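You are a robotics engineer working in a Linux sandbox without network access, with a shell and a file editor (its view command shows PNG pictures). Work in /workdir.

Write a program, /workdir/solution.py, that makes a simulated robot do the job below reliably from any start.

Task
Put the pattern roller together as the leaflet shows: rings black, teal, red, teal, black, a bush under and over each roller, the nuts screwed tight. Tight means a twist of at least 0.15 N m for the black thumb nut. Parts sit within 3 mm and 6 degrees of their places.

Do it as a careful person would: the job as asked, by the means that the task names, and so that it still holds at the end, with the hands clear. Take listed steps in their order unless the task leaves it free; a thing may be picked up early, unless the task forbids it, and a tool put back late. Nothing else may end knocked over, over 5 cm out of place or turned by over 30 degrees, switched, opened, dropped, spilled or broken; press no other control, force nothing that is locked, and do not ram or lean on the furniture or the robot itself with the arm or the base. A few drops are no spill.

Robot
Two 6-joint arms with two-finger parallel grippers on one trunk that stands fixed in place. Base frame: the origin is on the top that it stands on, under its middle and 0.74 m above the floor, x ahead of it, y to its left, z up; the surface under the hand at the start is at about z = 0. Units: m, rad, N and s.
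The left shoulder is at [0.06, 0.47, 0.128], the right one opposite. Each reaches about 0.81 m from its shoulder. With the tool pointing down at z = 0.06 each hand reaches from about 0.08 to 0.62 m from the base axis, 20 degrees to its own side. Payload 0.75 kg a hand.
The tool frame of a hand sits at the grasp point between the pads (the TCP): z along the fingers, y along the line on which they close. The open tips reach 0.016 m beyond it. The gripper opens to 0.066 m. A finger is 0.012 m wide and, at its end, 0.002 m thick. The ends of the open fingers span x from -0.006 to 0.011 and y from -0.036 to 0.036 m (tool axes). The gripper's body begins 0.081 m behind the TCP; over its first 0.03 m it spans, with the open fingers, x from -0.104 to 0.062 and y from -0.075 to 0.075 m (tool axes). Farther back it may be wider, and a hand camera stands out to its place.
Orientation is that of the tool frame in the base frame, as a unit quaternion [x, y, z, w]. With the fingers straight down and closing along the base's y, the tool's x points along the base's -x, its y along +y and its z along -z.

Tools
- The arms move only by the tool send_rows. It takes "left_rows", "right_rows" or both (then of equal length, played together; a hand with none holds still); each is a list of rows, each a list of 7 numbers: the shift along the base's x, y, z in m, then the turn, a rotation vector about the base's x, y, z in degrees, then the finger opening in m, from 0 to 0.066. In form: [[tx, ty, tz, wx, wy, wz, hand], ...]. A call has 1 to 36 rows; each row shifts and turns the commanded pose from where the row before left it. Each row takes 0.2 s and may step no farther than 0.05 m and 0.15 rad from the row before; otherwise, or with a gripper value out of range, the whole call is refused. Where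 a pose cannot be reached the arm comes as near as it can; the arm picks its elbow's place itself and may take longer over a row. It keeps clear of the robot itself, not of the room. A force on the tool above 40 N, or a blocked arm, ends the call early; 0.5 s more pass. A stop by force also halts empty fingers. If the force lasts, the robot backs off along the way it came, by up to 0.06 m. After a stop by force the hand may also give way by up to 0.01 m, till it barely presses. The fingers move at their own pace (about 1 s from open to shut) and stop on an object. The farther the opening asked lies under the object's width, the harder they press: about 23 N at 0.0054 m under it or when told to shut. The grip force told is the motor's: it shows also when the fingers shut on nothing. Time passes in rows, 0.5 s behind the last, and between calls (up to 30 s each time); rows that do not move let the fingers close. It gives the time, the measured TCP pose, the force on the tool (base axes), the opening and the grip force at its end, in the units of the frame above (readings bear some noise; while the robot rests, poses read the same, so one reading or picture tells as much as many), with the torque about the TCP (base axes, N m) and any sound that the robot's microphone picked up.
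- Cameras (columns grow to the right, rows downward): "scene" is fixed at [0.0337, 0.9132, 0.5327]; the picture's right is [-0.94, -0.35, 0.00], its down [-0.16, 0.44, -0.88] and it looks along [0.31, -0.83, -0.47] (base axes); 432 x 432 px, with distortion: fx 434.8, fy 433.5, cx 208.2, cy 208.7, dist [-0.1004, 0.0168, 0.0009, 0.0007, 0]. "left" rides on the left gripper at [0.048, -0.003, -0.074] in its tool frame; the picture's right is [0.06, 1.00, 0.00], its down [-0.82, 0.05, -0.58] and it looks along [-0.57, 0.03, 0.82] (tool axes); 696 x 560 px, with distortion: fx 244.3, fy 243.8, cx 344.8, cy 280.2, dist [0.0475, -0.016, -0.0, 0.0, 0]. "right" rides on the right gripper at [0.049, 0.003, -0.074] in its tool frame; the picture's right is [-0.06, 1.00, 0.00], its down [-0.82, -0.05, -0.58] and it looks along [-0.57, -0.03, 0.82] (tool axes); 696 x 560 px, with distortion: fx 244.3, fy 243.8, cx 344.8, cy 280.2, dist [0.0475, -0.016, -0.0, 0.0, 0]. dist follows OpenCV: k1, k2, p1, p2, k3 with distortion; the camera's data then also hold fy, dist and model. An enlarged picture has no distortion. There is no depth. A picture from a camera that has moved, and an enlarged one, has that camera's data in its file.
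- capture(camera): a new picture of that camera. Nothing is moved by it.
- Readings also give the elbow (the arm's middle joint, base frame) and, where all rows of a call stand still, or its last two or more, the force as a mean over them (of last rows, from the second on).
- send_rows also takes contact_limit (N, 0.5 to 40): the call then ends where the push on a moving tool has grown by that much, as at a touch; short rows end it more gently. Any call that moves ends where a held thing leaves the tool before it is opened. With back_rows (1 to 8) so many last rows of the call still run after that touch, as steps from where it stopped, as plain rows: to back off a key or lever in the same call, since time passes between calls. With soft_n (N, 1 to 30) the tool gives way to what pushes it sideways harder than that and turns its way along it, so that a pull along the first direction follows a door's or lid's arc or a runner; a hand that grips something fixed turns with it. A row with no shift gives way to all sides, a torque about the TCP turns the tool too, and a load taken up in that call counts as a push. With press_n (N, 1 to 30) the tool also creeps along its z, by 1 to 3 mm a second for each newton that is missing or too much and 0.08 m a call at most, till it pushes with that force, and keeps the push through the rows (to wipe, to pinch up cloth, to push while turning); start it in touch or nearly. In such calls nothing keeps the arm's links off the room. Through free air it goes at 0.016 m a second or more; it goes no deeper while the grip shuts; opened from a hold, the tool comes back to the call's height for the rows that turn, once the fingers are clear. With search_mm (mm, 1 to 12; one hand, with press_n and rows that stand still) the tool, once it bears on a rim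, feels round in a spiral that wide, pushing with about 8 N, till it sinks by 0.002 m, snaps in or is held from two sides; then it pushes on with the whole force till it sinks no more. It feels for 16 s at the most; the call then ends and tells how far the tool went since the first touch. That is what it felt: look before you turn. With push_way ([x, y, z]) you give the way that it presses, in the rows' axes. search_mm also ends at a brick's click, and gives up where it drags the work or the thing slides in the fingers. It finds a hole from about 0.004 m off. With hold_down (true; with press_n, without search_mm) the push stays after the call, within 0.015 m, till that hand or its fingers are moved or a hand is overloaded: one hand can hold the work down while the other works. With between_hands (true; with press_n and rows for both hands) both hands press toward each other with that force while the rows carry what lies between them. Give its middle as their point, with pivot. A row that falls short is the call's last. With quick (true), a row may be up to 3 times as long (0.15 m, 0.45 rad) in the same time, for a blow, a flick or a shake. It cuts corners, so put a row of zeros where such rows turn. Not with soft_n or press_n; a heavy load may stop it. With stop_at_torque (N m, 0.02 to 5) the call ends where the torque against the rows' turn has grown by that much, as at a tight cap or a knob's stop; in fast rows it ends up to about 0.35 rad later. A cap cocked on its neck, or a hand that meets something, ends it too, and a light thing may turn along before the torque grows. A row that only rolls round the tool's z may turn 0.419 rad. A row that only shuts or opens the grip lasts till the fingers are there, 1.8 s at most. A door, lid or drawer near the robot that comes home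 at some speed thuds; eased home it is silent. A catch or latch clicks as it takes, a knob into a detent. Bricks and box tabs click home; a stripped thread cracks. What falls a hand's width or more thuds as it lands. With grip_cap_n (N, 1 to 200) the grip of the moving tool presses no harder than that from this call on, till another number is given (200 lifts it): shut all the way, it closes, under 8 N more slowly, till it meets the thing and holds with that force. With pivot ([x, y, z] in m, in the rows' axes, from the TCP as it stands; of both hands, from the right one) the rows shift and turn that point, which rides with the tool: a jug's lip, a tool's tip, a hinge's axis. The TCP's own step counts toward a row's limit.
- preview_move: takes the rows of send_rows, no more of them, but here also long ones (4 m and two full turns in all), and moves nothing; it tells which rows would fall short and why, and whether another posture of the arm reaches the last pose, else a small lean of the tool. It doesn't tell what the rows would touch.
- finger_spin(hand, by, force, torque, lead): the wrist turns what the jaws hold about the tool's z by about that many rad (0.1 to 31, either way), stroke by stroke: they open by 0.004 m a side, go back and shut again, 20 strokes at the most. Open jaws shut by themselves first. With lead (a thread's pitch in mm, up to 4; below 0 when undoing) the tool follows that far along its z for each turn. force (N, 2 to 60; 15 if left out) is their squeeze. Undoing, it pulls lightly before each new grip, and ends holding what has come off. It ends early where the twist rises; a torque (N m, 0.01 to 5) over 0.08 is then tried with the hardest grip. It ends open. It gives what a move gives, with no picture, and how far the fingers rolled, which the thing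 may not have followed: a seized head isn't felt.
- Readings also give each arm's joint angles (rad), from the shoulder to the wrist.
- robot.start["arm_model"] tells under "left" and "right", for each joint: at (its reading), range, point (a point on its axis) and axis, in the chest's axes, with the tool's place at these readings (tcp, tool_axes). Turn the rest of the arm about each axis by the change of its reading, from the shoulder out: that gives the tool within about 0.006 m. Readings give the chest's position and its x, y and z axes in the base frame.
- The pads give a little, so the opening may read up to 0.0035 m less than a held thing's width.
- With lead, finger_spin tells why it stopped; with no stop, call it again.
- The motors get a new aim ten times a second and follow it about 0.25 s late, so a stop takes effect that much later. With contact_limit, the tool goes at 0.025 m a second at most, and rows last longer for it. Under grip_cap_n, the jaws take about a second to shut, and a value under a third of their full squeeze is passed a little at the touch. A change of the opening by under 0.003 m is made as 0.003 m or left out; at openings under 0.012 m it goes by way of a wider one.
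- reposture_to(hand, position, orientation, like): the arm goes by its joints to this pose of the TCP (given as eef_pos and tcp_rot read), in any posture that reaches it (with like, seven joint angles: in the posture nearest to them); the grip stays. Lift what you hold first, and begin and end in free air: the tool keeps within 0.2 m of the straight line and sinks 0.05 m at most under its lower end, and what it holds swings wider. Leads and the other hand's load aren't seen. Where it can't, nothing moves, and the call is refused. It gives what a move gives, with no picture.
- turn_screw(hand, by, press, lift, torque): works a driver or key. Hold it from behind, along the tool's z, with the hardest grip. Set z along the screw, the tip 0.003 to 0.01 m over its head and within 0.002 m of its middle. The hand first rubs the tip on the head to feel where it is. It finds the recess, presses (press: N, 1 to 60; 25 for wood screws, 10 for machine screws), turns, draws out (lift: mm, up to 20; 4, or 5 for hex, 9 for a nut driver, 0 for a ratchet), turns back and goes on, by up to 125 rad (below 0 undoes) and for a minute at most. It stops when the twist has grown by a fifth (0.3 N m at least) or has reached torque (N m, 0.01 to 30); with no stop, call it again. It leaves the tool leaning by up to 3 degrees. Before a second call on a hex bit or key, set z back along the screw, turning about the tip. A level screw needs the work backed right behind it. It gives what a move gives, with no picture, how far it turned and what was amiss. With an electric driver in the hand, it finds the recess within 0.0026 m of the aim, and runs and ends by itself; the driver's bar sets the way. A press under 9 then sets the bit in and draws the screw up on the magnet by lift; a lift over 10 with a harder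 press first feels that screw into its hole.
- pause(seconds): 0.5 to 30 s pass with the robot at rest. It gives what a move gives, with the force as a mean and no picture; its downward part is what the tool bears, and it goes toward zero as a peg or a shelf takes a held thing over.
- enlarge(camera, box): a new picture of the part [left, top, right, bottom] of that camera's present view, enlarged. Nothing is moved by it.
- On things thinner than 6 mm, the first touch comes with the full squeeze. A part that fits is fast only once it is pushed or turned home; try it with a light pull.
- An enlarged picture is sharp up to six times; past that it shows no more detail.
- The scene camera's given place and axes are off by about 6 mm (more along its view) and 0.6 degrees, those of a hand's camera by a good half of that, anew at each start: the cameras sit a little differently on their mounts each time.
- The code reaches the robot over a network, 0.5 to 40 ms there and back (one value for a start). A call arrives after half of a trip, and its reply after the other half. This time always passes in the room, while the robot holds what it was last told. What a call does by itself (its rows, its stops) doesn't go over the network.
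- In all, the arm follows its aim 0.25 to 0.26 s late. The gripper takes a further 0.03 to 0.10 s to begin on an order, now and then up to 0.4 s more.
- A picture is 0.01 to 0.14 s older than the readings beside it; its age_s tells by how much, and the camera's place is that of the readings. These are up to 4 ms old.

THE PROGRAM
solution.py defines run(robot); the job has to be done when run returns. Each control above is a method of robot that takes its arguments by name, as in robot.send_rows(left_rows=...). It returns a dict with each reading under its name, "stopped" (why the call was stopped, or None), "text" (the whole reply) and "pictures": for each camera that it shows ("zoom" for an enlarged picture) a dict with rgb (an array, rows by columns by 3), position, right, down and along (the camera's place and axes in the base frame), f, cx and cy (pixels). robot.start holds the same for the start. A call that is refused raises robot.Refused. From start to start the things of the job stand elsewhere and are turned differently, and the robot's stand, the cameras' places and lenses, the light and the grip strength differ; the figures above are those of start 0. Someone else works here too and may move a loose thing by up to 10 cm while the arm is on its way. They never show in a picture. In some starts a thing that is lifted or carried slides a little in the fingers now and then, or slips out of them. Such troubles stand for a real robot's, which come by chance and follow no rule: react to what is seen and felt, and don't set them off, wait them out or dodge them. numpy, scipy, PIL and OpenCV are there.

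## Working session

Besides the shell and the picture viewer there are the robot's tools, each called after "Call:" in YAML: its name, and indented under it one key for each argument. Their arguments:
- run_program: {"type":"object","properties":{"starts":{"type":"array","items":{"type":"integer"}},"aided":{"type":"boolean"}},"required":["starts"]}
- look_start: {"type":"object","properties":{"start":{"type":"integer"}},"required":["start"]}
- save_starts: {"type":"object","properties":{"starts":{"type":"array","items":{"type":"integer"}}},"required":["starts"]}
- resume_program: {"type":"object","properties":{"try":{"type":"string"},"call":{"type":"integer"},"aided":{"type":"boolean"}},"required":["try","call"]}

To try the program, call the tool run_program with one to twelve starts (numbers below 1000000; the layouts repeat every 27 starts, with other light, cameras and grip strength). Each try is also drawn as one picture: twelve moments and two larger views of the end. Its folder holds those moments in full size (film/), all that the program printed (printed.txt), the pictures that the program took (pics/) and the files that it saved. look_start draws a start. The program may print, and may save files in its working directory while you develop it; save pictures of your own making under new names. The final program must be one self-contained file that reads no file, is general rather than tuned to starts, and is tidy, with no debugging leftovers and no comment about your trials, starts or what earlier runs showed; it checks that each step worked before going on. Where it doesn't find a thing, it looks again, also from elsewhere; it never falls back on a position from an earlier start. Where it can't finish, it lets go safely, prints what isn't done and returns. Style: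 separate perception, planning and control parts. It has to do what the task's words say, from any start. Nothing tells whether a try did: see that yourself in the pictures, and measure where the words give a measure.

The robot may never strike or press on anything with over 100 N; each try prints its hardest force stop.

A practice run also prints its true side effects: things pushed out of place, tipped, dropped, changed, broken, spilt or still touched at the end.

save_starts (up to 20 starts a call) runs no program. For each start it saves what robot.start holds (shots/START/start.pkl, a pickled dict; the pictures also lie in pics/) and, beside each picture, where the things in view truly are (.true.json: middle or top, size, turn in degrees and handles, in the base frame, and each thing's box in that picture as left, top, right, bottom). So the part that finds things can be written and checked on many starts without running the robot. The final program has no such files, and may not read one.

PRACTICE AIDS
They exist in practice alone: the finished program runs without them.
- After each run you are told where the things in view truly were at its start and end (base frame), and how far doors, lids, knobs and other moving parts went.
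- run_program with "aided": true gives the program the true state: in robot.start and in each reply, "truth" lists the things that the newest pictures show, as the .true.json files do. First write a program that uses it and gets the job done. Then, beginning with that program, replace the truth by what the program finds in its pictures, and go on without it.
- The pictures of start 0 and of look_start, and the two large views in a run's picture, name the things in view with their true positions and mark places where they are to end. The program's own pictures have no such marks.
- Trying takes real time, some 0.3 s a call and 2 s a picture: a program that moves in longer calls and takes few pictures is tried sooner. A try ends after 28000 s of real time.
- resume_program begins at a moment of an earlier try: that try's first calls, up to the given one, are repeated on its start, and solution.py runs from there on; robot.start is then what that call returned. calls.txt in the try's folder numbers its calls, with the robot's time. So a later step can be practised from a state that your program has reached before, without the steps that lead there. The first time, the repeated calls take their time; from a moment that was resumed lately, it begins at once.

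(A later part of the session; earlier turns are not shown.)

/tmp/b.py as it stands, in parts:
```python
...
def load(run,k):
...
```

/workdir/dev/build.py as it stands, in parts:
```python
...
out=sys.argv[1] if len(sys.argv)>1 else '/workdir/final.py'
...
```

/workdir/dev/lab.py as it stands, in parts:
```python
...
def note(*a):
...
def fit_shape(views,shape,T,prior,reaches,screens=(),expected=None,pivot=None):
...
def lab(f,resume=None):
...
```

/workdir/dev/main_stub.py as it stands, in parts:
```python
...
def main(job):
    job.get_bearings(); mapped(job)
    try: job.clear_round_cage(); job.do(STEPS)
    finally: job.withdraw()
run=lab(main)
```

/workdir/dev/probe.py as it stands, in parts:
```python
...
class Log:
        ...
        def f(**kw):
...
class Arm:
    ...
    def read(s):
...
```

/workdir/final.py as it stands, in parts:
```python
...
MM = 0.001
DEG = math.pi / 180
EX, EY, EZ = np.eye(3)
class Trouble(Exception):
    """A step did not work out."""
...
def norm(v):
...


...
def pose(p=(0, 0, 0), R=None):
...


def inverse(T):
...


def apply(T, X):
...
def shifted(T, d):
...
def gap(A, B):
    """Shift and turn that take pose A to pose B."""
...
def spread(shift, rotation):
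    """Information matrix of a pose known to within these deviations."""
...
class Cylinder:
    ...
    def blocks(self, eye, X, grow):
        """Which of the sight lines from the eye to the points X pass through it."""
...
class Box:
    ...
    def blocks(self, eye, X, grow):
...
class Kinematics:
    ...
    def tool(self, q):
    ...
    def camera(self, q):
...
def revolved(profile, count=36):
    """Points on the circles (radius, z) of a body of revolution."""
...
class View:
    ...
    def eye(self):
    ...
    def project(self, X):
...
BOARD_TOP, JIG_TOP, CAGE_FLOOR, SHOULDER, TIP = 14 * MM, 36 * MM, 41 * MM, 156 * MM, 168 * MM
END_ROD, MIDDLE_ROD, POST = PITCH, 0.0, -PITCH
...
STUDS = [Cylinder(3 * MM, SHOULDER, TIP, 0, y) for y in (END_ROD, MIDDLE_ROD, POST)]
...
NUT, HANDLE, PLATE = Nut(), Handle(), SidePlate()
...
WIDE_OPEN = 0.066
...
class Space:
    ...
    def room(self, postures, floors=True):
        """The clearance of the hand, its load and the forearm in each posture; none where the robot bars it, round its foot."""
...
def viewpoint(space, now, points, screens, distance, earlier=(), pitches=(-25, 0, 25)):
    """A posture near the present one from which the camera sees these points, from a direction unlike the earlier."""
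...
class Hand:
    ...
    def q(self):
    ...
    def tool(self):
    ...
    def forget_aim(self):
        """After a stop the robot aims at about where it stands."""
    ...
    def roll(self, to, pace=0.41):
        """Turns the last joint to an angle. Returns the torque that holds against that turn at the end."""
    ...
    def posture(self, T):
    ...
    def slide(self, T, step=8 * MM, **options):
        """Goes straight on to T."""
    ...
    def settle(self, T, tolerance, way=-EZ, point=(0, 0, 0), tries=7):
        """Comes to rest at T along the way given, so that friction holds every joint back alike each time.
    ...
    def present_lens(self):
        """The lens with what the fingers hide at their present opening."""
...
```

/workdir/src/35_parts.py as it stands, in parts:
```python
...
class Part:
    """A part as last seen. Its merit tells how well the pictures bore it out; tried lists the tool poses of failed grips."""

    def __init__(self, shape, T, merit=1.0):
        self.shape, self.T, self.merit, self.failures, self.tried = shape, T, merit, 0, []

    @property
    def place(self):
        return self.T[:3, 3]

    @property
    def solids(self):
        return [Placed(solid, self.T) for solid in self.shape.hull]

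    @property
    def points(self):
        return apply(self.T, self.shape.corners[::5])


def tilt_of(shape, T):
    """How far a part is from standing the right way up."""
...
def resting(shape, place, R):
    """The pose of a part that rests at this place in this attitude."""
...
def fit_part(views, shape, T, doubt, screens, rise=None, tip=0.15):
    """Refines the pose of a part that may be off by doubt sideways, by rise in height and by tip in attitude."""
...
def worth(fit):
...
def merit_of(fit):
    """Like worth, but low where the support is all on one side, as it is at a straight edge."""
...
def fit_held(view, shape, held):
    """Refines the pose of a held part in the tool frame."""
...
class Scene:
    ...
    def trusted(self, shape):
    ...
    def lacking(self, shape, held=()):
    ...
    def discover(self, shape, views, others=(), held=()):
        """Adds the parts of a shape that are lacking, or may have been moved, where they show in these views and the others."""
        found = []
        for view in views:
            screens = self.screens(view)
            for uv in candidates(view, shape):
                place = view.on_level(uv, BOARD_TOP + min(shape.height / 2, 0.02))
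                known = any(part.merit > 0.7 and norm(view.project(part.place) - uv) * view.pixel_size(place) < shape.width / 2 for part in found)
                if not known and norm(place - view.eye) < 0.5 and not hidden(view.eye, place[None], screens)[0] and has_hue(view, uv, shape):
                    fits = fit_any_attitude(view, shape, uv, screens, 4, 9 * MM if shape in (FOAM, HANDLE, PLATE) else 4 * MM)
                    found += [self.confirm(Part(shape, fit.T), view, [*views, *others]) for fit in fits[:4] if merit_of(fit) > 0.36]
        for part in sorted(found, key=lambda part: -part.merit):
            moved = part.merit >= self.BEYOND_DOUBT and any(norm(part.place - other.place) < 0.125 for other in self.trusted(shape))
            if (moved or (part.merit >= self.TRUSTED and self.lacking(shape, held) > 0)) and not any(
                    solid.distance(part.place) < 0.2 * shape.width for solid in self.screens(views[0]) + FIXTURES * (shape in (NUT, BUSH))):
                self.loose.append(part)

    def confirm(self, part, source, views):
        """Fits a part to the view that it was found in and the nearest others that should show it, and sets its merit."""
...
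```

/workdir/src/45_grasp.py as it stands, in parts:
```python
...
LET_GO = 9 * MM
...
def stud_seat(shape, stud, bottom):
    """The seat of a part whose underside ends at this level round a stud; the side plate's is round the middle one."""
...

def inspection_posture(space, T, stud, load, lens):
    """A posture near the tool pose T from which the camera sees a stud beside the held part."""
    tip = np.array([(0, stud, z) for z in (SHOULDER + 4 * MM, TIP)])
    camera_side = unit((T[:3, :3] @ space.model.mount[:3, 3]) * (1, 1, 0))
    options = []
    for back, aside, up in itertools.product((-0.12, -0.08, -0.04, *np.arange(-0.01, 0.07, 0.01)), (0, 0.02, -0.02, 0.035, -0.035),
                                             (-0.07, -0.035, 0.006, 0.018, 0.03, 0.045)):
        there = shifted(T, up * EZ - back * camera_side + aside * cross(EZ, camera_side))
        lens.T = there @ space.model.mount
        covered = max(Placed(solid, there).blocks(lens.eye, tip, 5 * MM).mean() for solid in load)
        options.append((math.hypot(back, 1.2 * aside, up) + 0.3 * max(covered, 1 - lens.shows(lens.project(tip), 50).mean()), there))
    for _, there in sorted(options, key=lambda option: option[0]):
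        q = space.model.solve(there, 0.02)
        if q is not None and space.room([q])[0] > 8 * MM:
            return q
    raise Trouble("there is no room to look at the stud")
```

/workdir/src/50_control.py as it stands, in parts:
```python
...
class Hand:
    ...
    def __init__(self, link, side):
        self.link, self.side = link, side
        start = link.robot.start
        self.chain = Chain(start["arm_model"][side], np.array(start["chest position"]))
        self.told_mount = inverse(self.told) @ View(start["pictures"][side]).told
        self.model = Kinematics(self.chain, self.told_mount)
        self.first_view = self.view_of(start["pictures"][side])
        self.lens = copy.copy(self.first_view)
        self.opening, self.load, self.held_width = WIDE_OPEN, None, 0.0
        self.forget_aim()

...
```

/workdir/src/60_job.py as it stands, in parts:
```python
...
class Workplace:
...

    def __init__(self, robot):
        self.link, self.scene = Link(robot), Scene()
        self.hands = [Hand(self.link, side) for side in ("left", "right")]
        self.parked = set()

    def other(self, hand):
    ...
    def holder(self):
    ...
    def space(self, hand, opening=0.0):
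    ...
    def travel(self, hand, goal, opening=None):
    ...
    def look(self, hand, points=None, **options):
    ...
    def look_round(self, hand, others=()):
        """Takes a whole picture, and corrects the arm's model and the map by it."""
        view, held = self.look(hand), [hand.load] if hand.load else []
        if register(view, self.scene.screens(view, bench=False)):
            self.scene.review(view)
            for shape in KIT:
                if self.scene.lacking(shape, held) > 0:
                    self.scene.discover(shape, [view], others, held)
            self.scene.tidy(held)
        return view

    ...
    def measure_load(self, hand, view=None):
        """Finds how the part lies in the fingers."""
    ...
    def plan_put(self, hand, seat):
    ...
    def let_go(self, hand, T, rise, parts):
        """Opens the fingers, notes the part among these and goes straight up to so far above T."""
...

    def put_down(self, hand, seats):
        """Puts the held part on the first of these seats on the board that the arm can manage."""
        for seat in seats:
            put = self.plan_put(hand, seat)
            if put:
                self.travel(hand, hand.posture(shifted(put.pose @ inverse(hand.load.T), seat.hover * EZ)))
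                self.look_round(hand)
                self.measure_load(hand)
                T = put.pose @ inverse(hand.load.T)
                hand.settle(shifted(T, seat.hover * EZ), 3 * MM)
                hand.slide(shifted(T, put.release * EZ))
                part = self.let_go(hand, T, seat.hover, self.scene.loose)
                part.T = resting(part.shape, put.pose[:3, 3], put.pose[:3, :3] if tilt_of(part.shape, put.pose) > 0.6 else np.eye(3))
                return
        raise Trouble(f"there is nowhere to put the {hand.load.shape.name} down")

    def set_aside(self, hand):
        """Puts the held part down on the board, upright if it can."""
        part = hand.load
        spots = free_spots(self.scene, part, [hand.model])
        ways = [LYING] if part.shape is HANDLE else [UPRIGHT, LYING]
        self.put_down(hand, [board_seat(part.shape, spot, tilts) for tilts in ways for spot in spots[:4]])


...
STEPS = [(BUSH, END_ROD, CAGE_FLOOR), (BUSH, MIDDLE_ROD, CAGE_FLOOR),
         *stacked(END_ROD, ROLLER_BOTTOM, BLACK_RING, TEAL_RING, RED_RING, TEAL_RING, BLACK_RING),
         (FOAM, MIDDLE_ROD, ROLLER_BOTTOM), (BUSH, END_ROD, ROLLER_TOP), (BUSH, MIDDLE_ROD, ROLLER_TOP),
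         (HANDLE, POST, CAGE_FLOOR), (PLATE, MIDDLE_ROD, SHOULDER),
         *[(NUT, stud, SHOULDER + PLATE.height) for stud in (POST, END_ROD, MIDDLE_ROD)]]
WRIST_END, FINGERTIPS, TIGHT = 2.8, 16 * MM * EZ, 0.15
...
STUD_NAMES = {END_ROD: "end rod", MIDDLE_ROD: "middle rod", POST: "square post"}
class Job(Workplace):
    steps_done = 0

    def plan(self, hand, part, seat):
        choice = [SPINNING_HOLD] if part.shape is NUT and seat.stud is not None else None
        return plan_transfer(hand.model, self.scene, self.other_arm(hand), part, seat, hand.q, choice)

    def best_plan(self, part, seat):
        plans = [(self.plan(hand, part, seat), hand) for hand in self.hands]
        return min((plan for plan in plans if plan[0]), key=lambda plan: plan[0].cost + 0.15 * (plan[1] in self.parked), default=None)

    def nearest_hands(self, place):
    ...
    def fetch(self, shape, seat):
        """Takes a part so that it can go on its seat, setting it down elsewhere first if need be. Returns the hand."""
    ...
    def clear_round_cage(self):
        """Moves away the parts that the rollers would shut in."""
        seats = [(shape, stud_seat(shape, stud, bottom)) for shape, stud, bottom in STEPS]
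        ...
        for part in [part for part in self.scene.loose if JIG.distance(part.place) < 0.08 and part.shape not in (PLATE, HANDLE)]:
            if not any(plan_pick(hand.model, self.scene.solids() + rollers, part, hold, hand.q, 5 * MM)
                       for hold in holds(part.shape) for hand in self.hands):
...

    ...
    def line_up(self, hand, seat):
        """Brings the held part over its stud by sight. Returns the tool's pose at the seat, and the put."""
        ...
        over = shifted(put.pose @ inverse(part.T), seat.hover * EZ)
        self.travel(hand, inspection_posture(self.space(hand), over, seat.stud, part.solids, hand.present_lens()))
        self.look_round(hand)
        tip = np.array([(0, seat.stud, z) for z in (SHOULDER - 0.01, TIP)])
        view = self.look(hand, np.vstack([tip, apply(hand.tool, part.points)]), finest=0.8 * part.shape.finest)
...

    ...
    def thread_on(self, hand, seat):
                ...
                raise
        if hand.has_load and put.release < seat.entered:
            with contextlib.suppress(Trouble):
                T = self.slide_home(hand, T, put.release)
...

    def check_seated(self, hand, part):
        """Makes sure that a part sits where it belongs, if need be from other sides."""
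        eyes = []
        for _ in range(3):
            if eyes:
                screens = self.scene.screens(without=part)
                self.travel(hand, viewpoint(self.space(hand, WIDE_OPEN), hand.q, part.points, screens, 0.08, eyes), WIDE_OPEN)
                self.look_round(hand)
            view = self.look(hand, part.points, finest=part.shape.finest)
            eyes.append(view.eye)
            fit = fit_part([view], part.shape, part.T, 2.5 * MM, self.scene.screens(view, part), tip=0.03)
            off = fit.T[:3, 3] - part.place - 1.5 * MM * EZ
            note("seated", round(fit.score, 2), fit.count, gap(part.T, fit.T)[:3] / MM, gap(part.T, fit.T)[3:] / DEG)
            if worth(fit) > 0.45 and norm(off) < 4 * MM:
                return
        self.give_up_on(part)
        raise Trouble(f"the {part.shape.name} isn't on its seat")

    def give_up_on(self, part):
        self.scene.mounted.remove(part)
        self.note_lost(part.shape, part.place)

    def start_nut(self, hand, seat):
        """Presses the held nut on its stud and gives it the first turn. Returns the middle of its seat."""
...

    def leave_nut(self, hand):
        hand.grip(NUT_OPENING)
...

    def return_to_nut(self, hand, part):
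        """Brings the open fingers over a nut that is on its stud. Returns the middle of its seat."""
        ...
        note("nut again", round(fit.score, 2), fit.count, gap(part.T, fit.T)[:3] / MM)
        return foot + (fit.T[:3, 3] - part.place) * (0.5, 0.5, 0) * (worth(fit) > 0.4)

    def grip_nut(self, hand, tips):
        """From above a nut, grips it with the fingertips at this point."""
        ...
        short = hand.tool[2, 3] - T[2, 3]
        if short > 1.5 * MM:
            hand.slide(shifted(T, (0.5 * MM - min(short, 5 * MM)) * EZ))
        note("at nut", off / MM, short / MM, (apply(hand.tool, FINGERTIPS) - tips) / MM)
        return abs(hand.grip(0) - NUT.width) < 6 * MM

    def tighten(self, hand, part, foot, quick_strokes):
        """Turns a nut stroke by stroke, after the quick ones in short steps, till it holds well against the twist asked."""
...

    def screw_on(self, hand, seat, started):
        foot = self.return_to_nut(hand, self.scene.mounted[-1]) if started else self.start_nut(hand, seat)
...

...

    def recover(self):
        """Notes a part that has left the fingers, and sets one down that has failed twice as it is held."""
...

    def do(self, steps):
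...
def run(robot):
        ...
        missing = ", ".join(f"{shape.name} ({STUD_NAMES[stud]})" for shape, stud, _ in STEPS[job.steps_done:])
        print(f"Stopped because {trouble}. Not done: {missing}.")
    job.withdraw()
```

```bash
cd /workdir; cp -r src /tmp/src_031; python - <<'E'
p='src/35_parts.py'; s=open(p).read()
s=s.replace('''                    found += [self.confirm(Part(shape, fit.T), view, [*views, *others]) for fit in fits[:4] if merit_of(fit) > 0.36]
''','''                    readings = [self.confirm(Part(shape, fit.T), view, [*views, *others]) for fit in fits[:4] if merit_of(fit) > 0.36]
                    found += sorted(readings, key=lambda part: part.merit)[-1:]
''')
s=s.replace('''    """A part as last seen. Its merit tells how well the pictures bore it out; tried lists the tool poses of failed grips."""

    def __init__(self, shape, T, merit=1.0):
        self.shape, self.T, self.merit, self.failures, self.tried = shape, T, merit, 0, []
''','''    """A part as last seen. Its merit tells how well the pictures bore it out; tried lists the tool poses of failed grips."""

    def __init__(self, shape, T, merit=1.0):
        self.shape, self.T, self.merit, self.failures, self.tried = shape, T, merit, 0, []
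        self.felt_on = False
''')
open(p,'w').write(s)

p='src/45_grasp.py'; s=open(p).read()
s=s.replace('''def inspection_posture(space, T, stud, load, lens):
    """A posture near the tool pose T from which the camera sees a stud beside the held part."""
    tip = np.array([(0, stud, z) for z in (SHOULDER + 4 * MM, TIP)])
''','''def inspection_posture(space, T, points, load, lens):
    """A posture near the tool pose T from which the camera sees these points beside the held part."""
''')
s=s.replace("*np.arange(-0.01, 0.07, 0.01)), (0, 0.02","*np.arange(-0.01, 0.09, 0.01)), (0, 0.02")
s=s.replace("blocks(lens.eye, tip, 5 * MM)","blocks(lens.eye, points, 5 * MM)").replace("lens.project(tip), 50","lens.project(points), 50")
s=s.replace('"there is no room to look at the stud"','"there is no room to look past the held part"')
open(p,'w').write(s)

p='src/60_job.py'; s=open(p).read()
s=s.replace('''                if self.scene.lacking(shape, held) > 0:
                    self.scene.discover''','''                if self.scene.trusted(shape) or self.scene.lacking(shape, held) > 0:
                    self.scene.discover''')
old=s[s.index('    def put_down'):s.index('    def set_aside')]
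new='''    def put_down(self, hand, seats):
        """Puts the held part on the first of these seats on the board that the arm can manage and that is seen to be free."""
        part = hand.load
        for seat in seats:
            put = self.plan_put(hand, seat)
            if put is None:
                continue
            over, spot = shifted(put.pose @ inverse(part.T), seat.hover * EZ), apply(put.pose, part.shape.corners)
            self.travel(hand, inspection_posture(self.space(hand), over, spot, part.solids, hand.present_lens()))
            self.look_round(hand)
            self.measure_load(hand)
            T = put.pose @ inverse(part.T)
            if self.space(hand, hand.width + LET_GO).room([hand.posture(shifted(T, put.release * EZ))], floors=False)[0] > 0:
                self.travel(hand, hand.posture(shifted(T, seat.hover * EZ)))
                hand.settle(shifted(T, seat.hover * EZ), 3 * MM)
                hand.slide(shifted(T, put.release * EZ))
                self.let_go(hand, T, seat.hover, self.scene.loose)
                part.T = resting(part.shape, put.pose[:3, 3], put.pose[:3, :3] if tilt_of(part.shape, put.pose) > 0.6 else np.eye(3))
                return
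        raise Trouble(f"there is nowhere to put the {part.shape.name} down")

'''
s=s.replace(old,new)
s=s.replace('''        self.travel(hand, inspection_posture(self.space(hand), over, seat.stud, part.solids, hand.present_lens()))
        self.look_round(hand)
''','''        stud = np.array([(0, seat.stud, z) for z in (SHOULDER + 4 * MM, TIP)])
        self.travel(hand, inspection_posture(self.space(hand), over, stud, part.solids, hand.present_lens()))
        self.look_round(hand)
''')
s=s.replace("part, hold, hand.q, 5 * MM)","part, hold, hand.q, 3 * MM)")
s=s.replace('''        if hand.has_load and put.release < seat.entered:
''','''        hand.load.felt_on = hand.has_load
        if hand.has_load and put.release < seat.entered:
''')
old=s[s.index('    def check_seated'):s.index('    def give_up_on')]
new='''    def check_seated(self, hand, part):
        """Makes sure that a part sits where it belongs, if need be from other sides and with the other hand's camera."""
        eyes, astray = [], False
        for looker in (hand, hand, hand, self.other(hand)):
            with contextlib.suppress(Trouble):
                if eyes:
                    screens = self.scene.screens(without=part)
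                    self.travel(looker, viewpoint(self.space(looker, WIDE_OPEN), looker.q, part.points, screens, 0.08, eyes), WIDE_OPEN)
                    self.look_round(looker)
                view = self.look(looker, part.points, finest=part.shape.finest)
                eyes.append(view.eye)
                fit = fit_part([view], part.shape, part.T, 2.5 * MM, self.scene.screens(view, part), tip=0.03)
                note("seated", round(fit.score, 2), fit.count, gap(part.T, fit.T)[:3] / MM, gap(part.T, fit.T)[3:] / DEG)
                if worth(fit) > 0.45 and norm(fit.T[:3, 3] - part.place - 1.5 * MM * EZ) < 4 * MM:
                    return
                astray = astray or worth(fit) > 0.55
        if not part.felt_on:
            self.give_up_on(part)
        if astray or not part.felt_on:
            raise Trouble(f"the {part.shape.name} isn't on its seat")
        print(f"The {part.shape.name} was felt to go on, but can't be made out there.")

'''
s=s.replace(old,new)
s=s.replace('''        if short > 1.5 * MM:
            hand.slide(shifted(T, (0.5 * MM - min(short, 5 * MM)) * EZ))
''','''        if abs(short) > 1.5 * MM:
            hand.slide(shifted(T, -0.8 * np.clip(short, -5 * MM, 5 * MM) * EZ))
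''')
old=s[s.index('    def tighten'):s.index('    def screw_on')]
new='''    def turn_nut(self, hand, twists, friction, quick):
        """One stroke of the wrist, in short steps unless quick. Adds the twists felt, and tells whether the nut holds against them."""
        while hand.wish[5] < WRIST_END:
            step = 2 * WRIST_END if quick else 0.4 if max(twists[-2:]) < 0.5 * TIGHT else 0.1
            try:
                twists.append(hand.roll(min(WRIST_END, hand.wish[5] + step)) - friction)
            except Trouble:
                if max(twists[-10:]) > 1.65 * TIGHT:
                    return True
                raise
            if np.mean(sorted(twists[-10:])[-3:]) > 1.65 * TIGHT or np.median(twists[-20:]) > 1.3 * TIGHT:
                return True
        return False

    def tighten(self, hand, part, foot, quick_strokes):
        """Turns a nut stroke by stroke till it is tight. The twist doesn't count where the fingertips may rub on the plate."""
        frictions, twists = [], [0.0] * 20
        for stroke in range(12):
            frictions.append(hand.roll(-WRIST_END))
            quick_strokes *= twists[-1] < 0.8 * TIGHT
            first = len(twists)
            try:
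                if not self.grip_nut(hand, foot + (7 + max(0, quick_strokes - stroke)) * MM * EZ):
                    self.give_up_on(part)
                    raise Trouble("the thumb nut isn't on its stud")
                if self.turn_nut(hand, twists, np.median(frictions), stroke < quick_strokes):
                    if apply(hand.tool, FINGERTIPS)[2] > foot[2] + 4 * MM:
                        part.felt_on = True
                        return
                    twists += [0.0] * 20
            finally:
                note("turned", stroke, frictions[-1], (np.array(twists[first:]) * 100).astype(int), hand.wish[5], hand.width / MM, (apply(hand.tool, FINGERTIPS) - foot) / MM)
                self.leave_nut(hand)
        raise Trouble("the thumb nut doesn't get tight")

'''
s=s.replace(old,new)
s=s.replace("for stud in (POST, END_ROD, MIDDLE_ROD)]]","for stud in (MIDDLE_ROD, END_ROD, POST)]]")
open(p,'w').write(s)
E
cat > solution.py <<'E'
import sys; sys.path.insert(0,'/workdir/dev')
from lab import *
def off_stud(job,hand,stud):
    plate=next(p for p in job.scene.mounted if p.shape is PLATE); part=hand.load
    top=np.array([0,stud,SHOULDER+PLATE.height])
    view=job.look(hand,top+revolved([(0.03,0)],8),finest=0.8*NUT.finest)
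    held=fit_held(view,NUT,part.T); tool=hand.model.tool(view.q)
    fit=fit_shape([view],PLATE,plate.T,spread(3*MM,0.01),[13,7,4,3],job.scene.screens(view,plate,bench=False)+STUDS)
    s=apply(fit.T@inverse(plate.T),top); f=lambda T:(apply(tool@T,-NUT.height/2*EZ)-s)/MM
    tr=[t for t in job.link.readings.get('truth',[]) if 'nut' in t['name'] and t['centre'][2]>.15]
    return 'n%.2f p%.2f/%d'%(held.score,fit.score,fit.count),f(held.T),f(part.T),gap(part.T,held.T)[3:5]/DEG,(s-top)/MM,[(t['centre'],t['tilt']) for t in tr]
def main(job):
    for h in job.hands: h.forget_aim()
    for stud in (POST,):
        seat=stud_seat(NUT,stud,SHOULDER+PLATE.height); hand=job.fetch(NUT,seat)
        for press,d in itertools.product((2,-3),[(0,0),(1.2,0),(0,1.2),(-1.2,0),(0,-1.2),(1.6,1.6),(-1.6,1.6),(-1.6,-1.6),(1.6,-1.6)]):
            T,put=job.line_up(hand,seat); part=hand.load; foot=apply(T@part.T,-NUT.height/2*EZ)
            T=shifted(T,np.r_[d,0]*MM); hand.settle(shifted(T,seat.hover*EZ),.5*MM,point=apply(part.T,-NUT.height/2*EZ))
            at=lambda:(apply(hand.tool@part.T,-NUT.height/2*EZ)-foot)/MM
            a=at(); hand.slide(shifted(T,press*MM*EZ),3*MM)
            note('X',press,d,a,at(),hand.q[5]); note('X  on',*off_stud(job,hand,stud))
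            hand.roll(WRIST_END,.25); note('X  turned',at(),*off_stud(job,hand,stud))
            hand.roll(-2.9,.25); hand.slide(shifted(hand.model.tool(hand.wish),(20-press)*MM*EZ),4*MM); note('X  lifted',at()[2])
run=lab(main,('031_start136',12))
E
python dev/build.py /tmp/f.py | tail -5
```

```text
unused local off line 2139 : off = hand.settle(shifted(T, seat.hover * EZ), 0.5 * MM, point=apply(part.T, -part.shape.h
unused local twist line 2220 : twist = hand.roll(WRIST_END, 0.25)
unused local off line 2246 : off = hand.settle(shifted(T, ABOVE_NUT), 1.2 * MM)
unused local first line 2273 : first = len(twists)
lines 2345 longest 147
```

Call:
resume_program:
  try: "031_start136"
  call: 381
  aided: true

```text
start 136: the program ran to its end; ended at 1013 s after 232 calls; force stops 0; side effects: roller nut1 is still touched; picture: runs/032_start136/film.png
truly, at the start (base frame, m): white bush middle [0.479, 0.224, 0.019], turned -75.0 degrees; white bush middle [0.522, 0.312, 0.012], turned 112.0 degrees; white bush middle [0.483, 0.438, 0.019], turned -59.0 degrees; white bush middle [0.33, 0.424, 0.019], turned -29.0 degrees; foam feed roller middle [0.342, -0.091, 0.062], turned 70.0 degrees; black stripe ring middle [0.205, 0.436, 0.021], turned 54.0 degrees; teal dot ring middle [0.177, 0.145, 0.02], turned 35.0 degrees; red leaf ring middle [0.281, 0.172, 0.032], turned 142.0 degrees; teal dot ring middle [0.357, 0.27, 0.023], turned -95.0 degrees; black stripe ring middle [0.371, 0.193, 0.021], turned -178.0 degrees; roller handle middle [0.198, -0.188, 0.043], turned -47.0 degrees; blue side plate middle [0.455, 0.04, 0.029], turned -90.0 degrees; black thumb nut middle [0.53, -0.359, 0.01], turned 15.0 degrees; black thumb nut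 middle [0.404, -0.303, 0.024], turned -82.0 degrees; black thumb nut middle [0.354, -0.377, 0.024], turned -154.0 degrees; roller cage middle [0.33, 0.04, 0.094], turned -90.0 degrees
truly, at the end (base frame, m): white bush middle [0.329, 0.094, 0.047], turned -107.0 degrees; white bush middle [0.329, 0.041, 0.047], turned 133.0 degrees; white bush middle [0.323, 0.041, 0.152], turned -144.0 degrees; foam feed roller middle [0.326, 0.041, 0.099], turned 42.0 degrees; black stripe ring middle [0.323, 0.093, 0.14], turned 157.0 degrees; teal dot ring middle [0.327, 0.094, 0.072], turned 138.0 degrees; red leaf ring middle [0.326, 0.093, 0.099], turned 126.0 degrees; teal dot ring middle [0.324, 0.093, 0.125], turned -130.0 degrees; black stripe ring middle [0.328, 0.094, 0.057], turned 147.0 degrees; roller handle middle [0.326, -0.073, 0.099], turned -90.0 degrees; blue side plate middle [0.322, 0.041, 0.16], turned -90.0 degrees; black thumb nut middle [0.53, -0.359, 0.01], turned 15.0 degrees; black thumb nut middle [0.321, -0.013, 0.179], turned 176.0 degrees; black thumb nut middle [0.354, -0.377, 0.024], turned -154.0 degrees; roller cage middle [0.326, 0.04, 0.095], turned -90.0 degrees; roller board middle [0.35, 0.02, 0.027], turned -90.0 degrees
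```

```bash
cd /workdir; grep -vE " held | cage | settled " runs/032_start136/out.txt | cut -c1-200 | tail -62
```

```text
 653 p5 at part [-0.4 -0.2 -1.5]
 654 p5 grip 22.80 31.40
 679 p8 X 2 (0, 0) [-0.4 -0.  12.5] [0.2 0.2 7.9] -2.64
 679 p9 X  on n0.54 p0.74/158 [0.1 0.3 7.9] [0.1 0.3 8.3] [ 0.3 -0.3] [-0.2 -0.5  0.7] [([0.33, -0.013, 0.178], 0)]
 684 p10 X  turned [0.4 0.2 7.4] n0.54 p0.89/144 [-0.   1.2  8.4] [-0.2  0.6  7.8] [ 0.6 -0.6] [ 0.4 -1.2  0.5] [([0.33, -0.013, 0.177], 0)]
 691 p10 X  lifted 25.54
 709 p12 X 2 (1.2, 0) [ 1.5  0.2 12.3] [1.3 0.2 7.5] -2.64
 709 p13 X  on n0.52 p0.74/160 [0.2 0.2 8. ] [0.4 0.3 8.3] [-0.1 -0.3] [-0.3 -0.9  0.5] [([0.33, -0.013, 0.178], 0)]
 714 p14 X  turned [0.6 0.8 7.2] n0.54 p0.87/139 [0.2 1.3 8.9] [-0.   0.7  8. ] [ 0.6 -1. ] [-0.5 -0.8  0.4] [([0.329, -0.013, 0.177], 0)]
 721 p14 X  lifted 22.58
 737 p16 X 2 (0, 1.2) [ 0.3  1.6 13. ] [1.5 0.8 7.6] -2.64
 737 p17 X  on n0.53 p0.73/157 [0.2 0.2 7.9] [0.6 0.3 8.3] [ 0.5 -0.3] [-0.5 -0.2  0.9] [([0.33, -0.013, 0.178], 0)]
 742 p18 X  turned [0.4 1.2 8. ] n0.60 p0.89/139 [0.4 1.2 8.9] [0.  1.3 9. ] [-0.7 -1.9] [-0.9 -1.1  0.5] [([0.329, -0.013, 0.177], 0)]
 749 p18 X  lifted 24.55
 764 p20 X 2 (-1.2, 0) [-0.8  0.  13.8] [ 0.1 -0.   7.5] -2.64
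 764 p21 X  on n0.54 p0.73/147 [ 1.4 -0.6  8. ] [ 1.3 -0.4  8. ] [-0.7 -0.2] [-2.5  0.4  0.6] [([0.329, -0.013, 0.178], 0)]
 769 p22 X  turned [-1.9  0.5  8.1] n0.59 p0.81/144 [ 1.2 -0.2  9. ] [ 0.9 -0.3  9. ] [-0.8 -2.2] [-3.7  0.5  0.3] [([0.327, -0.013, 0.177], 1)]
 776 p22 X  lifted 25.42
 792 p24 X 2 (0, -1.2) [-0.  -1.4 13. ] [ 0.2 -0.5  8.8] -2.66
 792 p25 X  on n0.56 p0.69/157 [ 1.5 -0.2  8.5] [ 0.8 -0.8  9.8] [ 0.4 -0.3] [-1.6 -0.   0.3] [([0.329, -0.013, 0.178], 0)]
 797 p26 X  turned [-0.1 -0.4  8.7] n0.59 p0.88/141 [1.3 0.9 8.7] [0.8 0.  9.3] [-0.7 -3.4] [-1.9 -1.   0.4] [([0.329, -0.014, 0.177], 0)]
 804 p26 X  lifted 24.38
 820 p28 X 2 (1.6, 1.6) [ 2.2  1.8 11.6] [2.5 1.1 8.6] -2.65
 820 p29 X  on n0.57 p0.74/158 [ 1.1 -0.2  8.6] [1.6 0.2 8.8] [-0.4 -0.1] [-0.3  0.6  0.6] [([0.33, -0.013, 0.178], 0)]
 825 p30 X  turned [2.6 1.8 7.9] n0.56 p0.88/144 [0.6 0.9 8.7] [0.4 1.7 8.3] [-1.2 -4. ] [ 0.6 -0.4  0.5] [([0.331, -0.013, 0.177], 0)]
 832 p30 X  lifted 24.68
 842 p32 X 2 (-1.6, 1.6) [-1.3  1.3 11. ] [-0.9  2.3  8.6] -2.39
 842 p33 X  on n0.54 p0.74/151 [-1.6  3.   8.4] [-1.6  2.8  8.5] [0.2 0.4] [-0.2 -0.4  1. ] [([0.328, -0.01, 0.178], 1)]
 847 p34 X  turned [-3.   1.6 10.9] n0.50 p0.90/142 [-4.   2.9 12.2] [-4.2  2.6 11.5] [ 0.  -0.5] [ 0.1 -0.7  0.2] [([0.326, -0.012, 0.18], 5)]
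 854 p34 X  lifted 23.65
 867 p36 X 2 (-1.6, -1.6) [-1.8 -2.  13.7] [-1.9 -1.9  8.1] -2.40
 867 p37 X  on n0.58 p0.74/159 [-2.4 -1.   8.8] [-2.4 -1.1  8.8] [0.3 0.2] [-0.1 -0.5  0.8] [([0.327, -0.014, 0.178], 1)]
 872 p38 X  turned [-1.8 -2.2  9. ] n0.53 p0.89/146 [-2.5 -1.3 11. ] [-2.6 -1.5 10.2] [ 0.5 -0.8] [-0.1 -0.9  0.1] [([0.327, -0.016, 0.179], 5)]
 879 p38 X  lifted 24.16
 894 p40 X 2 (1.6, -1.6) [ 2.  -1.7 13.2] [ 1.5 -1.   8.5] -2.65
 894 p41 X  on n0.53 p0.74/166 [0.3 1.2 8. ] [0.2 0.9 8.9] [ 0.4 -0.6] [ 0.2 -1.9  0.4] [([0.33, -0.014, 0.178], 0)]
 899 p42 X  turned [ 0.5 -0.8  8.5] n0.57 p0.82/144 [0.3 0.3 8.7] [-0.  -0.3  9.2] [-0.9 -2.5] [-0.3 -0.9  0.4] [([0.33, -0.014, 0.177], 0)]
 906 p42 X  lifted 24.61
 917 p44 X -3 (0, 0) [ 0.3  0.4 14. ] [ 1.9 -0.2  8. ] -2.39
 917 p45 X  on n0.55 p0.74/143 [ 2.1 -0.   8.8] [2.2 0.  8.5] [-0.6  0. ] [-1.6 -0.2  0.5] [([0.33, -0.013, 0.178], 0)]
 922 p46 X  turned [1.6 1.9 7.3] n0.58 p0.90/138 [1.4 1.  9. ] [1.3 2.1 8.5] [-1. -4.] [-1.6 -0.8 -0.2] [([0.33, -0.013, 0.177], 0)]
 929 p46 X  lifted 24.98
 947 p48 X -3 (1.2, 0) [ 1.9  0.  13.4] [ 1.9 -0.4  8. ] -2.39
 947 p49 X  on n0.55 p0.74/142 [ 1.5 -0.4  8. ] [ 1.8 -0.3  8.2] [-0.6 -1. ] [-1.5  0.1  0.7] [([0.33, -0.013, 0.178], 0)]
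 952 p50 X  turned [1.  0.7 7.2] n0.57 p0.87/137 [1.3 1.  8.7] [1.2 1.4 8. ] [-0.4 -4.2] [-1.5 -0.8 -0.1] [([0.329, -0.013, 0.177], 0)]
 959 p50 X  lifted 23.14
 974 p52 X -3 (0, 1.2) [ 0.   1.1 13.7] [1.4 0.6 7.1] -2.39
 974 p53 X  on n0.55 p0.74/141 [ 0.7 -0.7  7.3] [ 1.3 -0.4  7.5] [-1.1 -1.6] [-1.1  0.5  0.6] [([0.33, -0.013, 0.178], 0)]
 979 p54 X  turned [1.  0.4 6.3] n0.58 p0.86/136 [1.1 1.  8.7] [0.8 1.  7.2] [-1.  -4.2] [-1.5 -1.1 -0. ] [([0.33, -0.014, 0.177], 0)]
 986 p54 X  lifted 23.66
1004 p56 X -3 (-1.2, 0) [-1.   0.3 14.3] [-1.6  0.5  8.3] -2.38
1004 p57 X  on n0.54 p0.75/146 [-1.2  0.5  8.7] [-1.9  0.5  8. ] [-0.8  0.8] [-1.3 -0.1  1. ] [([0.326, -0.013, 0.178], 1)]
1008 p58 X  turned [-4.4 -0.4  8.2] n0.52 p0.88/145 [-5.6  0.7  9.7] [-5.8  0.3  8.8] [ 0.5 -0.4] [ 0.  -1.1  0.4] [([0.324, -0.014, 0.178], 4)]
Traceback (most recent call last):
  File "/workdir/dev/lab.py", line 68, in run
    try: f(job)
         ~^^^^^
  File "solution.py", line 23, in main
    hand.roll(-2.9,.25); hand.slide(shifted(hand.model.tool(hand.wish),(20-press)*MM*EZ),4*MM); note('X  lifted',at()[2])
    ~~~~~~~~~^^^^^^^^^^
  File "/workdir/src/50_control.py", line 120, in roll
1013 p58 end cpu 10
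```

```bash
cd /workdir; tail -3 runs/032_start136/out.txt | cut -c1-200; python - <<'E'
p='src/60_job.py'; s=open(p).read()
old=s[s.index('    def start_nut'):s.index('    def leave_nut')]
new='''    def nut_offset(self, hand, stud):
        """How far the held nut is beside its stud, by a picture of it and the side plate."""
        plate = next(part for part in self.scene.mounted if part.shape is PLATE)
        hole = np.array([0, stud, SHOULDER + PLATE.height])
        view = self.look(hand, hole + revolved([(0.03, 0)], 8), finest=0.8 * NUT.finest)
        self.measure_load(hand, view)
        fit = fit_shape([view], PLATE, plate.T, spread(3 * MM, 0.01), [13, 7, 4, 3], self.scene.screens(view, plate, bench=False) + STUDS)
        off = apply(hand.model.tool(view.q) @ hand.load.T, -NUT.height / 2 * EZ) - apply(fit.T @ inverse(plate.T), hole)
        note("offset", round(fit.score, 2), fit.count, off / MM, gap(plate.T, fit.T)[:3] / MM)
        return norm(off[:2])

    def start_nut(self, hand, seat):
        """Presses the held nut on its stud, gives it the first turn, and lets go if it has caught. Returns the middle of its seat."""
        T, put = self.line_up(hand, seat)
        part, foot = hand.load, apply(T @ hand.load.T, -NUT.height / 2 * EZ)
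        hand.slide(shifted(T, 2 * MM * EZ), 3 * MM)
        note("on stud", (apply(hand.tool @ part.T, -NUT.height / 2 * EZ) - foot) / MM, hand.q[5])
        try:
            hand.roll(WRIST_END, 0.25)
            note("started", (apply(hand.tool, FINGERTIPS) - foot) / MM)
            if self.nut_offset(hand, seat.stud) > (2.4 + 0.15 * self.attempt) * MM:
                raise Trouble("the thumb nut has missed its stud")
        except Trouble:
            with contextlib.suppress(Trouble):
                hand.roll(-WRIST_END - 0.1, 0.25)
            hand.slide(shifted(hand.model.tool(hand.wish), 20 * MM * EZ), 4 * MM)
            raise
        hand.load, part.T = None, put.pose
        self.scene.mounted.append(part)
        self.leave_nut(hand)
        return foot

'''
s=s.replace(old,new)
s=s.replace('''        return foot + (fit.T[:3, 3] - part.place) * (0.5, 0.5, 0) * (worth(fit) > 0.4)
''','''        if worth(fit) > 0.35:
            return foot + (fit.T[:3, 3] - part.place) * (0.5, 0.5, 0)
        if part.felt_on:
            return foot
        self.give_up_on(part)
        raise Trouble("the thumb nut isn't on its stud")
''')
s=s.replace('''                    self.give_up_on(part)
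                    raise Trouble("the thumb nut isn't on its stud")
                if self.turn_nut''','''                    raise Trouble("the fingers missed the thumb nut")
                if self.turn_nut''')
old=s[s.index('    def screw_on'):s.index('    def recover')]
new='''    def persist(self, task, action):
        """Repeats an action till it works out."""
        for self.attempt in range(12):
            try:
                return action()
            except Trouble as trouble:
                print(f"{task}: {trouble}")
                self.recover()
        raise Trouble(f"one step kept failing ({task})")

    def mount(self, seat, shape, count):
        """Puts a part on its seat as the one after so many others, going on from where an earlier attempt ended."""
        if len(self.scene.mounted) == count:
            self.worker = self.holder() or self.fetch(shape, seat)
            if shape is NUT:
                foot = self.start_nut(self.worker, seat)
                self.tighten(self.worker, self.scene.mounted[-1], foot, quick_strokes=3)
            else:
                self.thread_on(self.worker, seat)
        elif shape is NUT:
            self.tighten_again(self.worker, self.scene.mounted[-1])
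        self.check_seated(self.worker, self.scene.mounted[-1])

    def tighten_again(self, hand, part):
        self.tighten(hand, part, self.return_to_nut(hand, part), quick_strokes=0)

    def do_step(self, shape, stud, bottom):
        seat, count = stud_seat(shape, stud, bottom), len(self.scene.mounted)
        self.persist(f"{shape.name}, {STUD_NAMES[stud]}", lambda: self.mount(seat, shape, count))
        if shape is NUT:
            self.nuts.append((self.worker, self.scene.mounted[-1]))

    def go_over_nuts(self):
        """Tightening a nut may ease those before it, so these are tried once more."""
        for hand, part in self.nuts[:-1]:
            note("== again", part.place / MM)
            self.persist("going over the nuts", lambda: self.tighten_again(hand, part))

'''
s=s.replace(old,new)
s=s.replace('''    steps_done = 0

''','''    def __init__(self, robot):
        super().__init__(robot)
        self.steps_done, self.attempt, self.worker, self.nuts = 0, 0, None, []

''')
s=s.replace('''        job.do(STEPS)
''','''        job.do(STEPS)
        job.go_over_nuts()
''')
open(p,'w').write(s)
E
sed -i 's/job.do(STEPS)/job.do(STEPS); job.go_over_nuts()/' dev/main_stub.py; cp dev/main_stub.py solution.py; cat solution.py; python dev/build.py /tmp/f.py | tail -5
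```

```text
    raise Trouble(f"the {self.side} wrist was held up: {self.link.readings['stopped'] or 'out of reach'}")
lab.Trouble: the right wrist was held up: stopped in row 21 (right hand): the held thing left the tool; the commanded pose is now the measured one
1013 p58 end cpu 10
import sys; sys.path.insert(0,'/workdir/dev')
from lab import *
def main(job):
    job.get_bearings(); mapped(job)
    try: job.clear_round_cage(); job.do(STEPS); job.go_over_nuts()
    finally: job.withdraw()
run=lab(main)
unused local off line 2141 : off = hand.settle(shifted(T, seat.hover * EZ), 0.5 * MM, point=apply(part.T, -part.shape.h
unused local off line 2269 : off = hand.settle(shifted(T, ABOVE_NUT), 1.2 * MM)
unused local first line 2296 : first = len(twists)
lines 2384 longest 147
```

```bash
cd /workdir; python - <<'E'
p='src/60_job.py'; s=open(p).read()
s=s.replace('''    def turn_nut(self, hand, twists, friction, quick):
        """One stroke of the wrist, in short steps unless quick. Adds the twists felt, and tells whether the nut holds against them."""
        while hand.wish[5] < WRIST_END:
            step = 2 * WRIST_END if quick else 0.4 if max(twists[-2:]) < 0.5 * TIGHT else 0.1
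            try:
                twists.append(hand.roll(min(WRIST_END, hand.wish[5] + step)) - friction)
''','''    def turn_nut(self, hand, twists, free_step):
        """One stroke, in steps that are short where the nut resists. Adds the twists felt, and tells whether they show it tight."""
        while hand.wish[5] < WRIST_END:
            step = free_step if free_step > WRIST_END or max(twists[-2:]) < 0.5 * TIGHT else 0.1
            try:
                twists.append(hand.roll(min(WRIST_END, hand.wish[5] + step)) - np.median(hand.idle_twists))
''')
s=s.replace('''        frictions, twists = [], [0.0] * 20
''','''        twists = [0.0] * 20
''')
s=s.replace("frictions.append(hand.roll(-WRIST_END))","hand.idle_twists.append(hand.roll(-WRIST_END))")
s=s.replace("self.turn_nut(hand, twists, np.median(frictions), stroke < quick_strokes)","self.turn_nut(hand, twists, 2 * WRIST_END if stroke < quick_strokes else 0.15 if part.felt_on else 0.4)")
s=s.replace("stroke, frictions[-1],","stroke, np.median(hand.idle_twists),")
s=s.replace('''        print(f"Stopped because {trouble}. Not done: {missing}.")''','''        print(f"Stopped because {trouble}. Not done: {missing or 'the last check of the nuts'}.")''')
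open(p,'w').write(s)
p='src/50_control.py'; s=open(p).read()
s=s.replace("self.opening, self.load, self.held_width = WIDE_OPEN, None, 0.0","self.opening, self.load, self.held_width, self.idle_twists = WIDE_OPEN, None, 0.0, []")
open(p,'w').write(s)
E
python dev/build.py /tmp/f.py | tail -5
```

```text
unused local off line 2141 : off = hand.settle(shifted(T, seat.hover * EZ), 0.5 * MM, point=apply(part.T, -part.shape.h
unused local off line 2269 : off = hand.settle(shifted(T, ABOVE_NUT), 1.2 * MM)
unused local first line 2296 : first = len(twists)
lines 2384 longest 147
```

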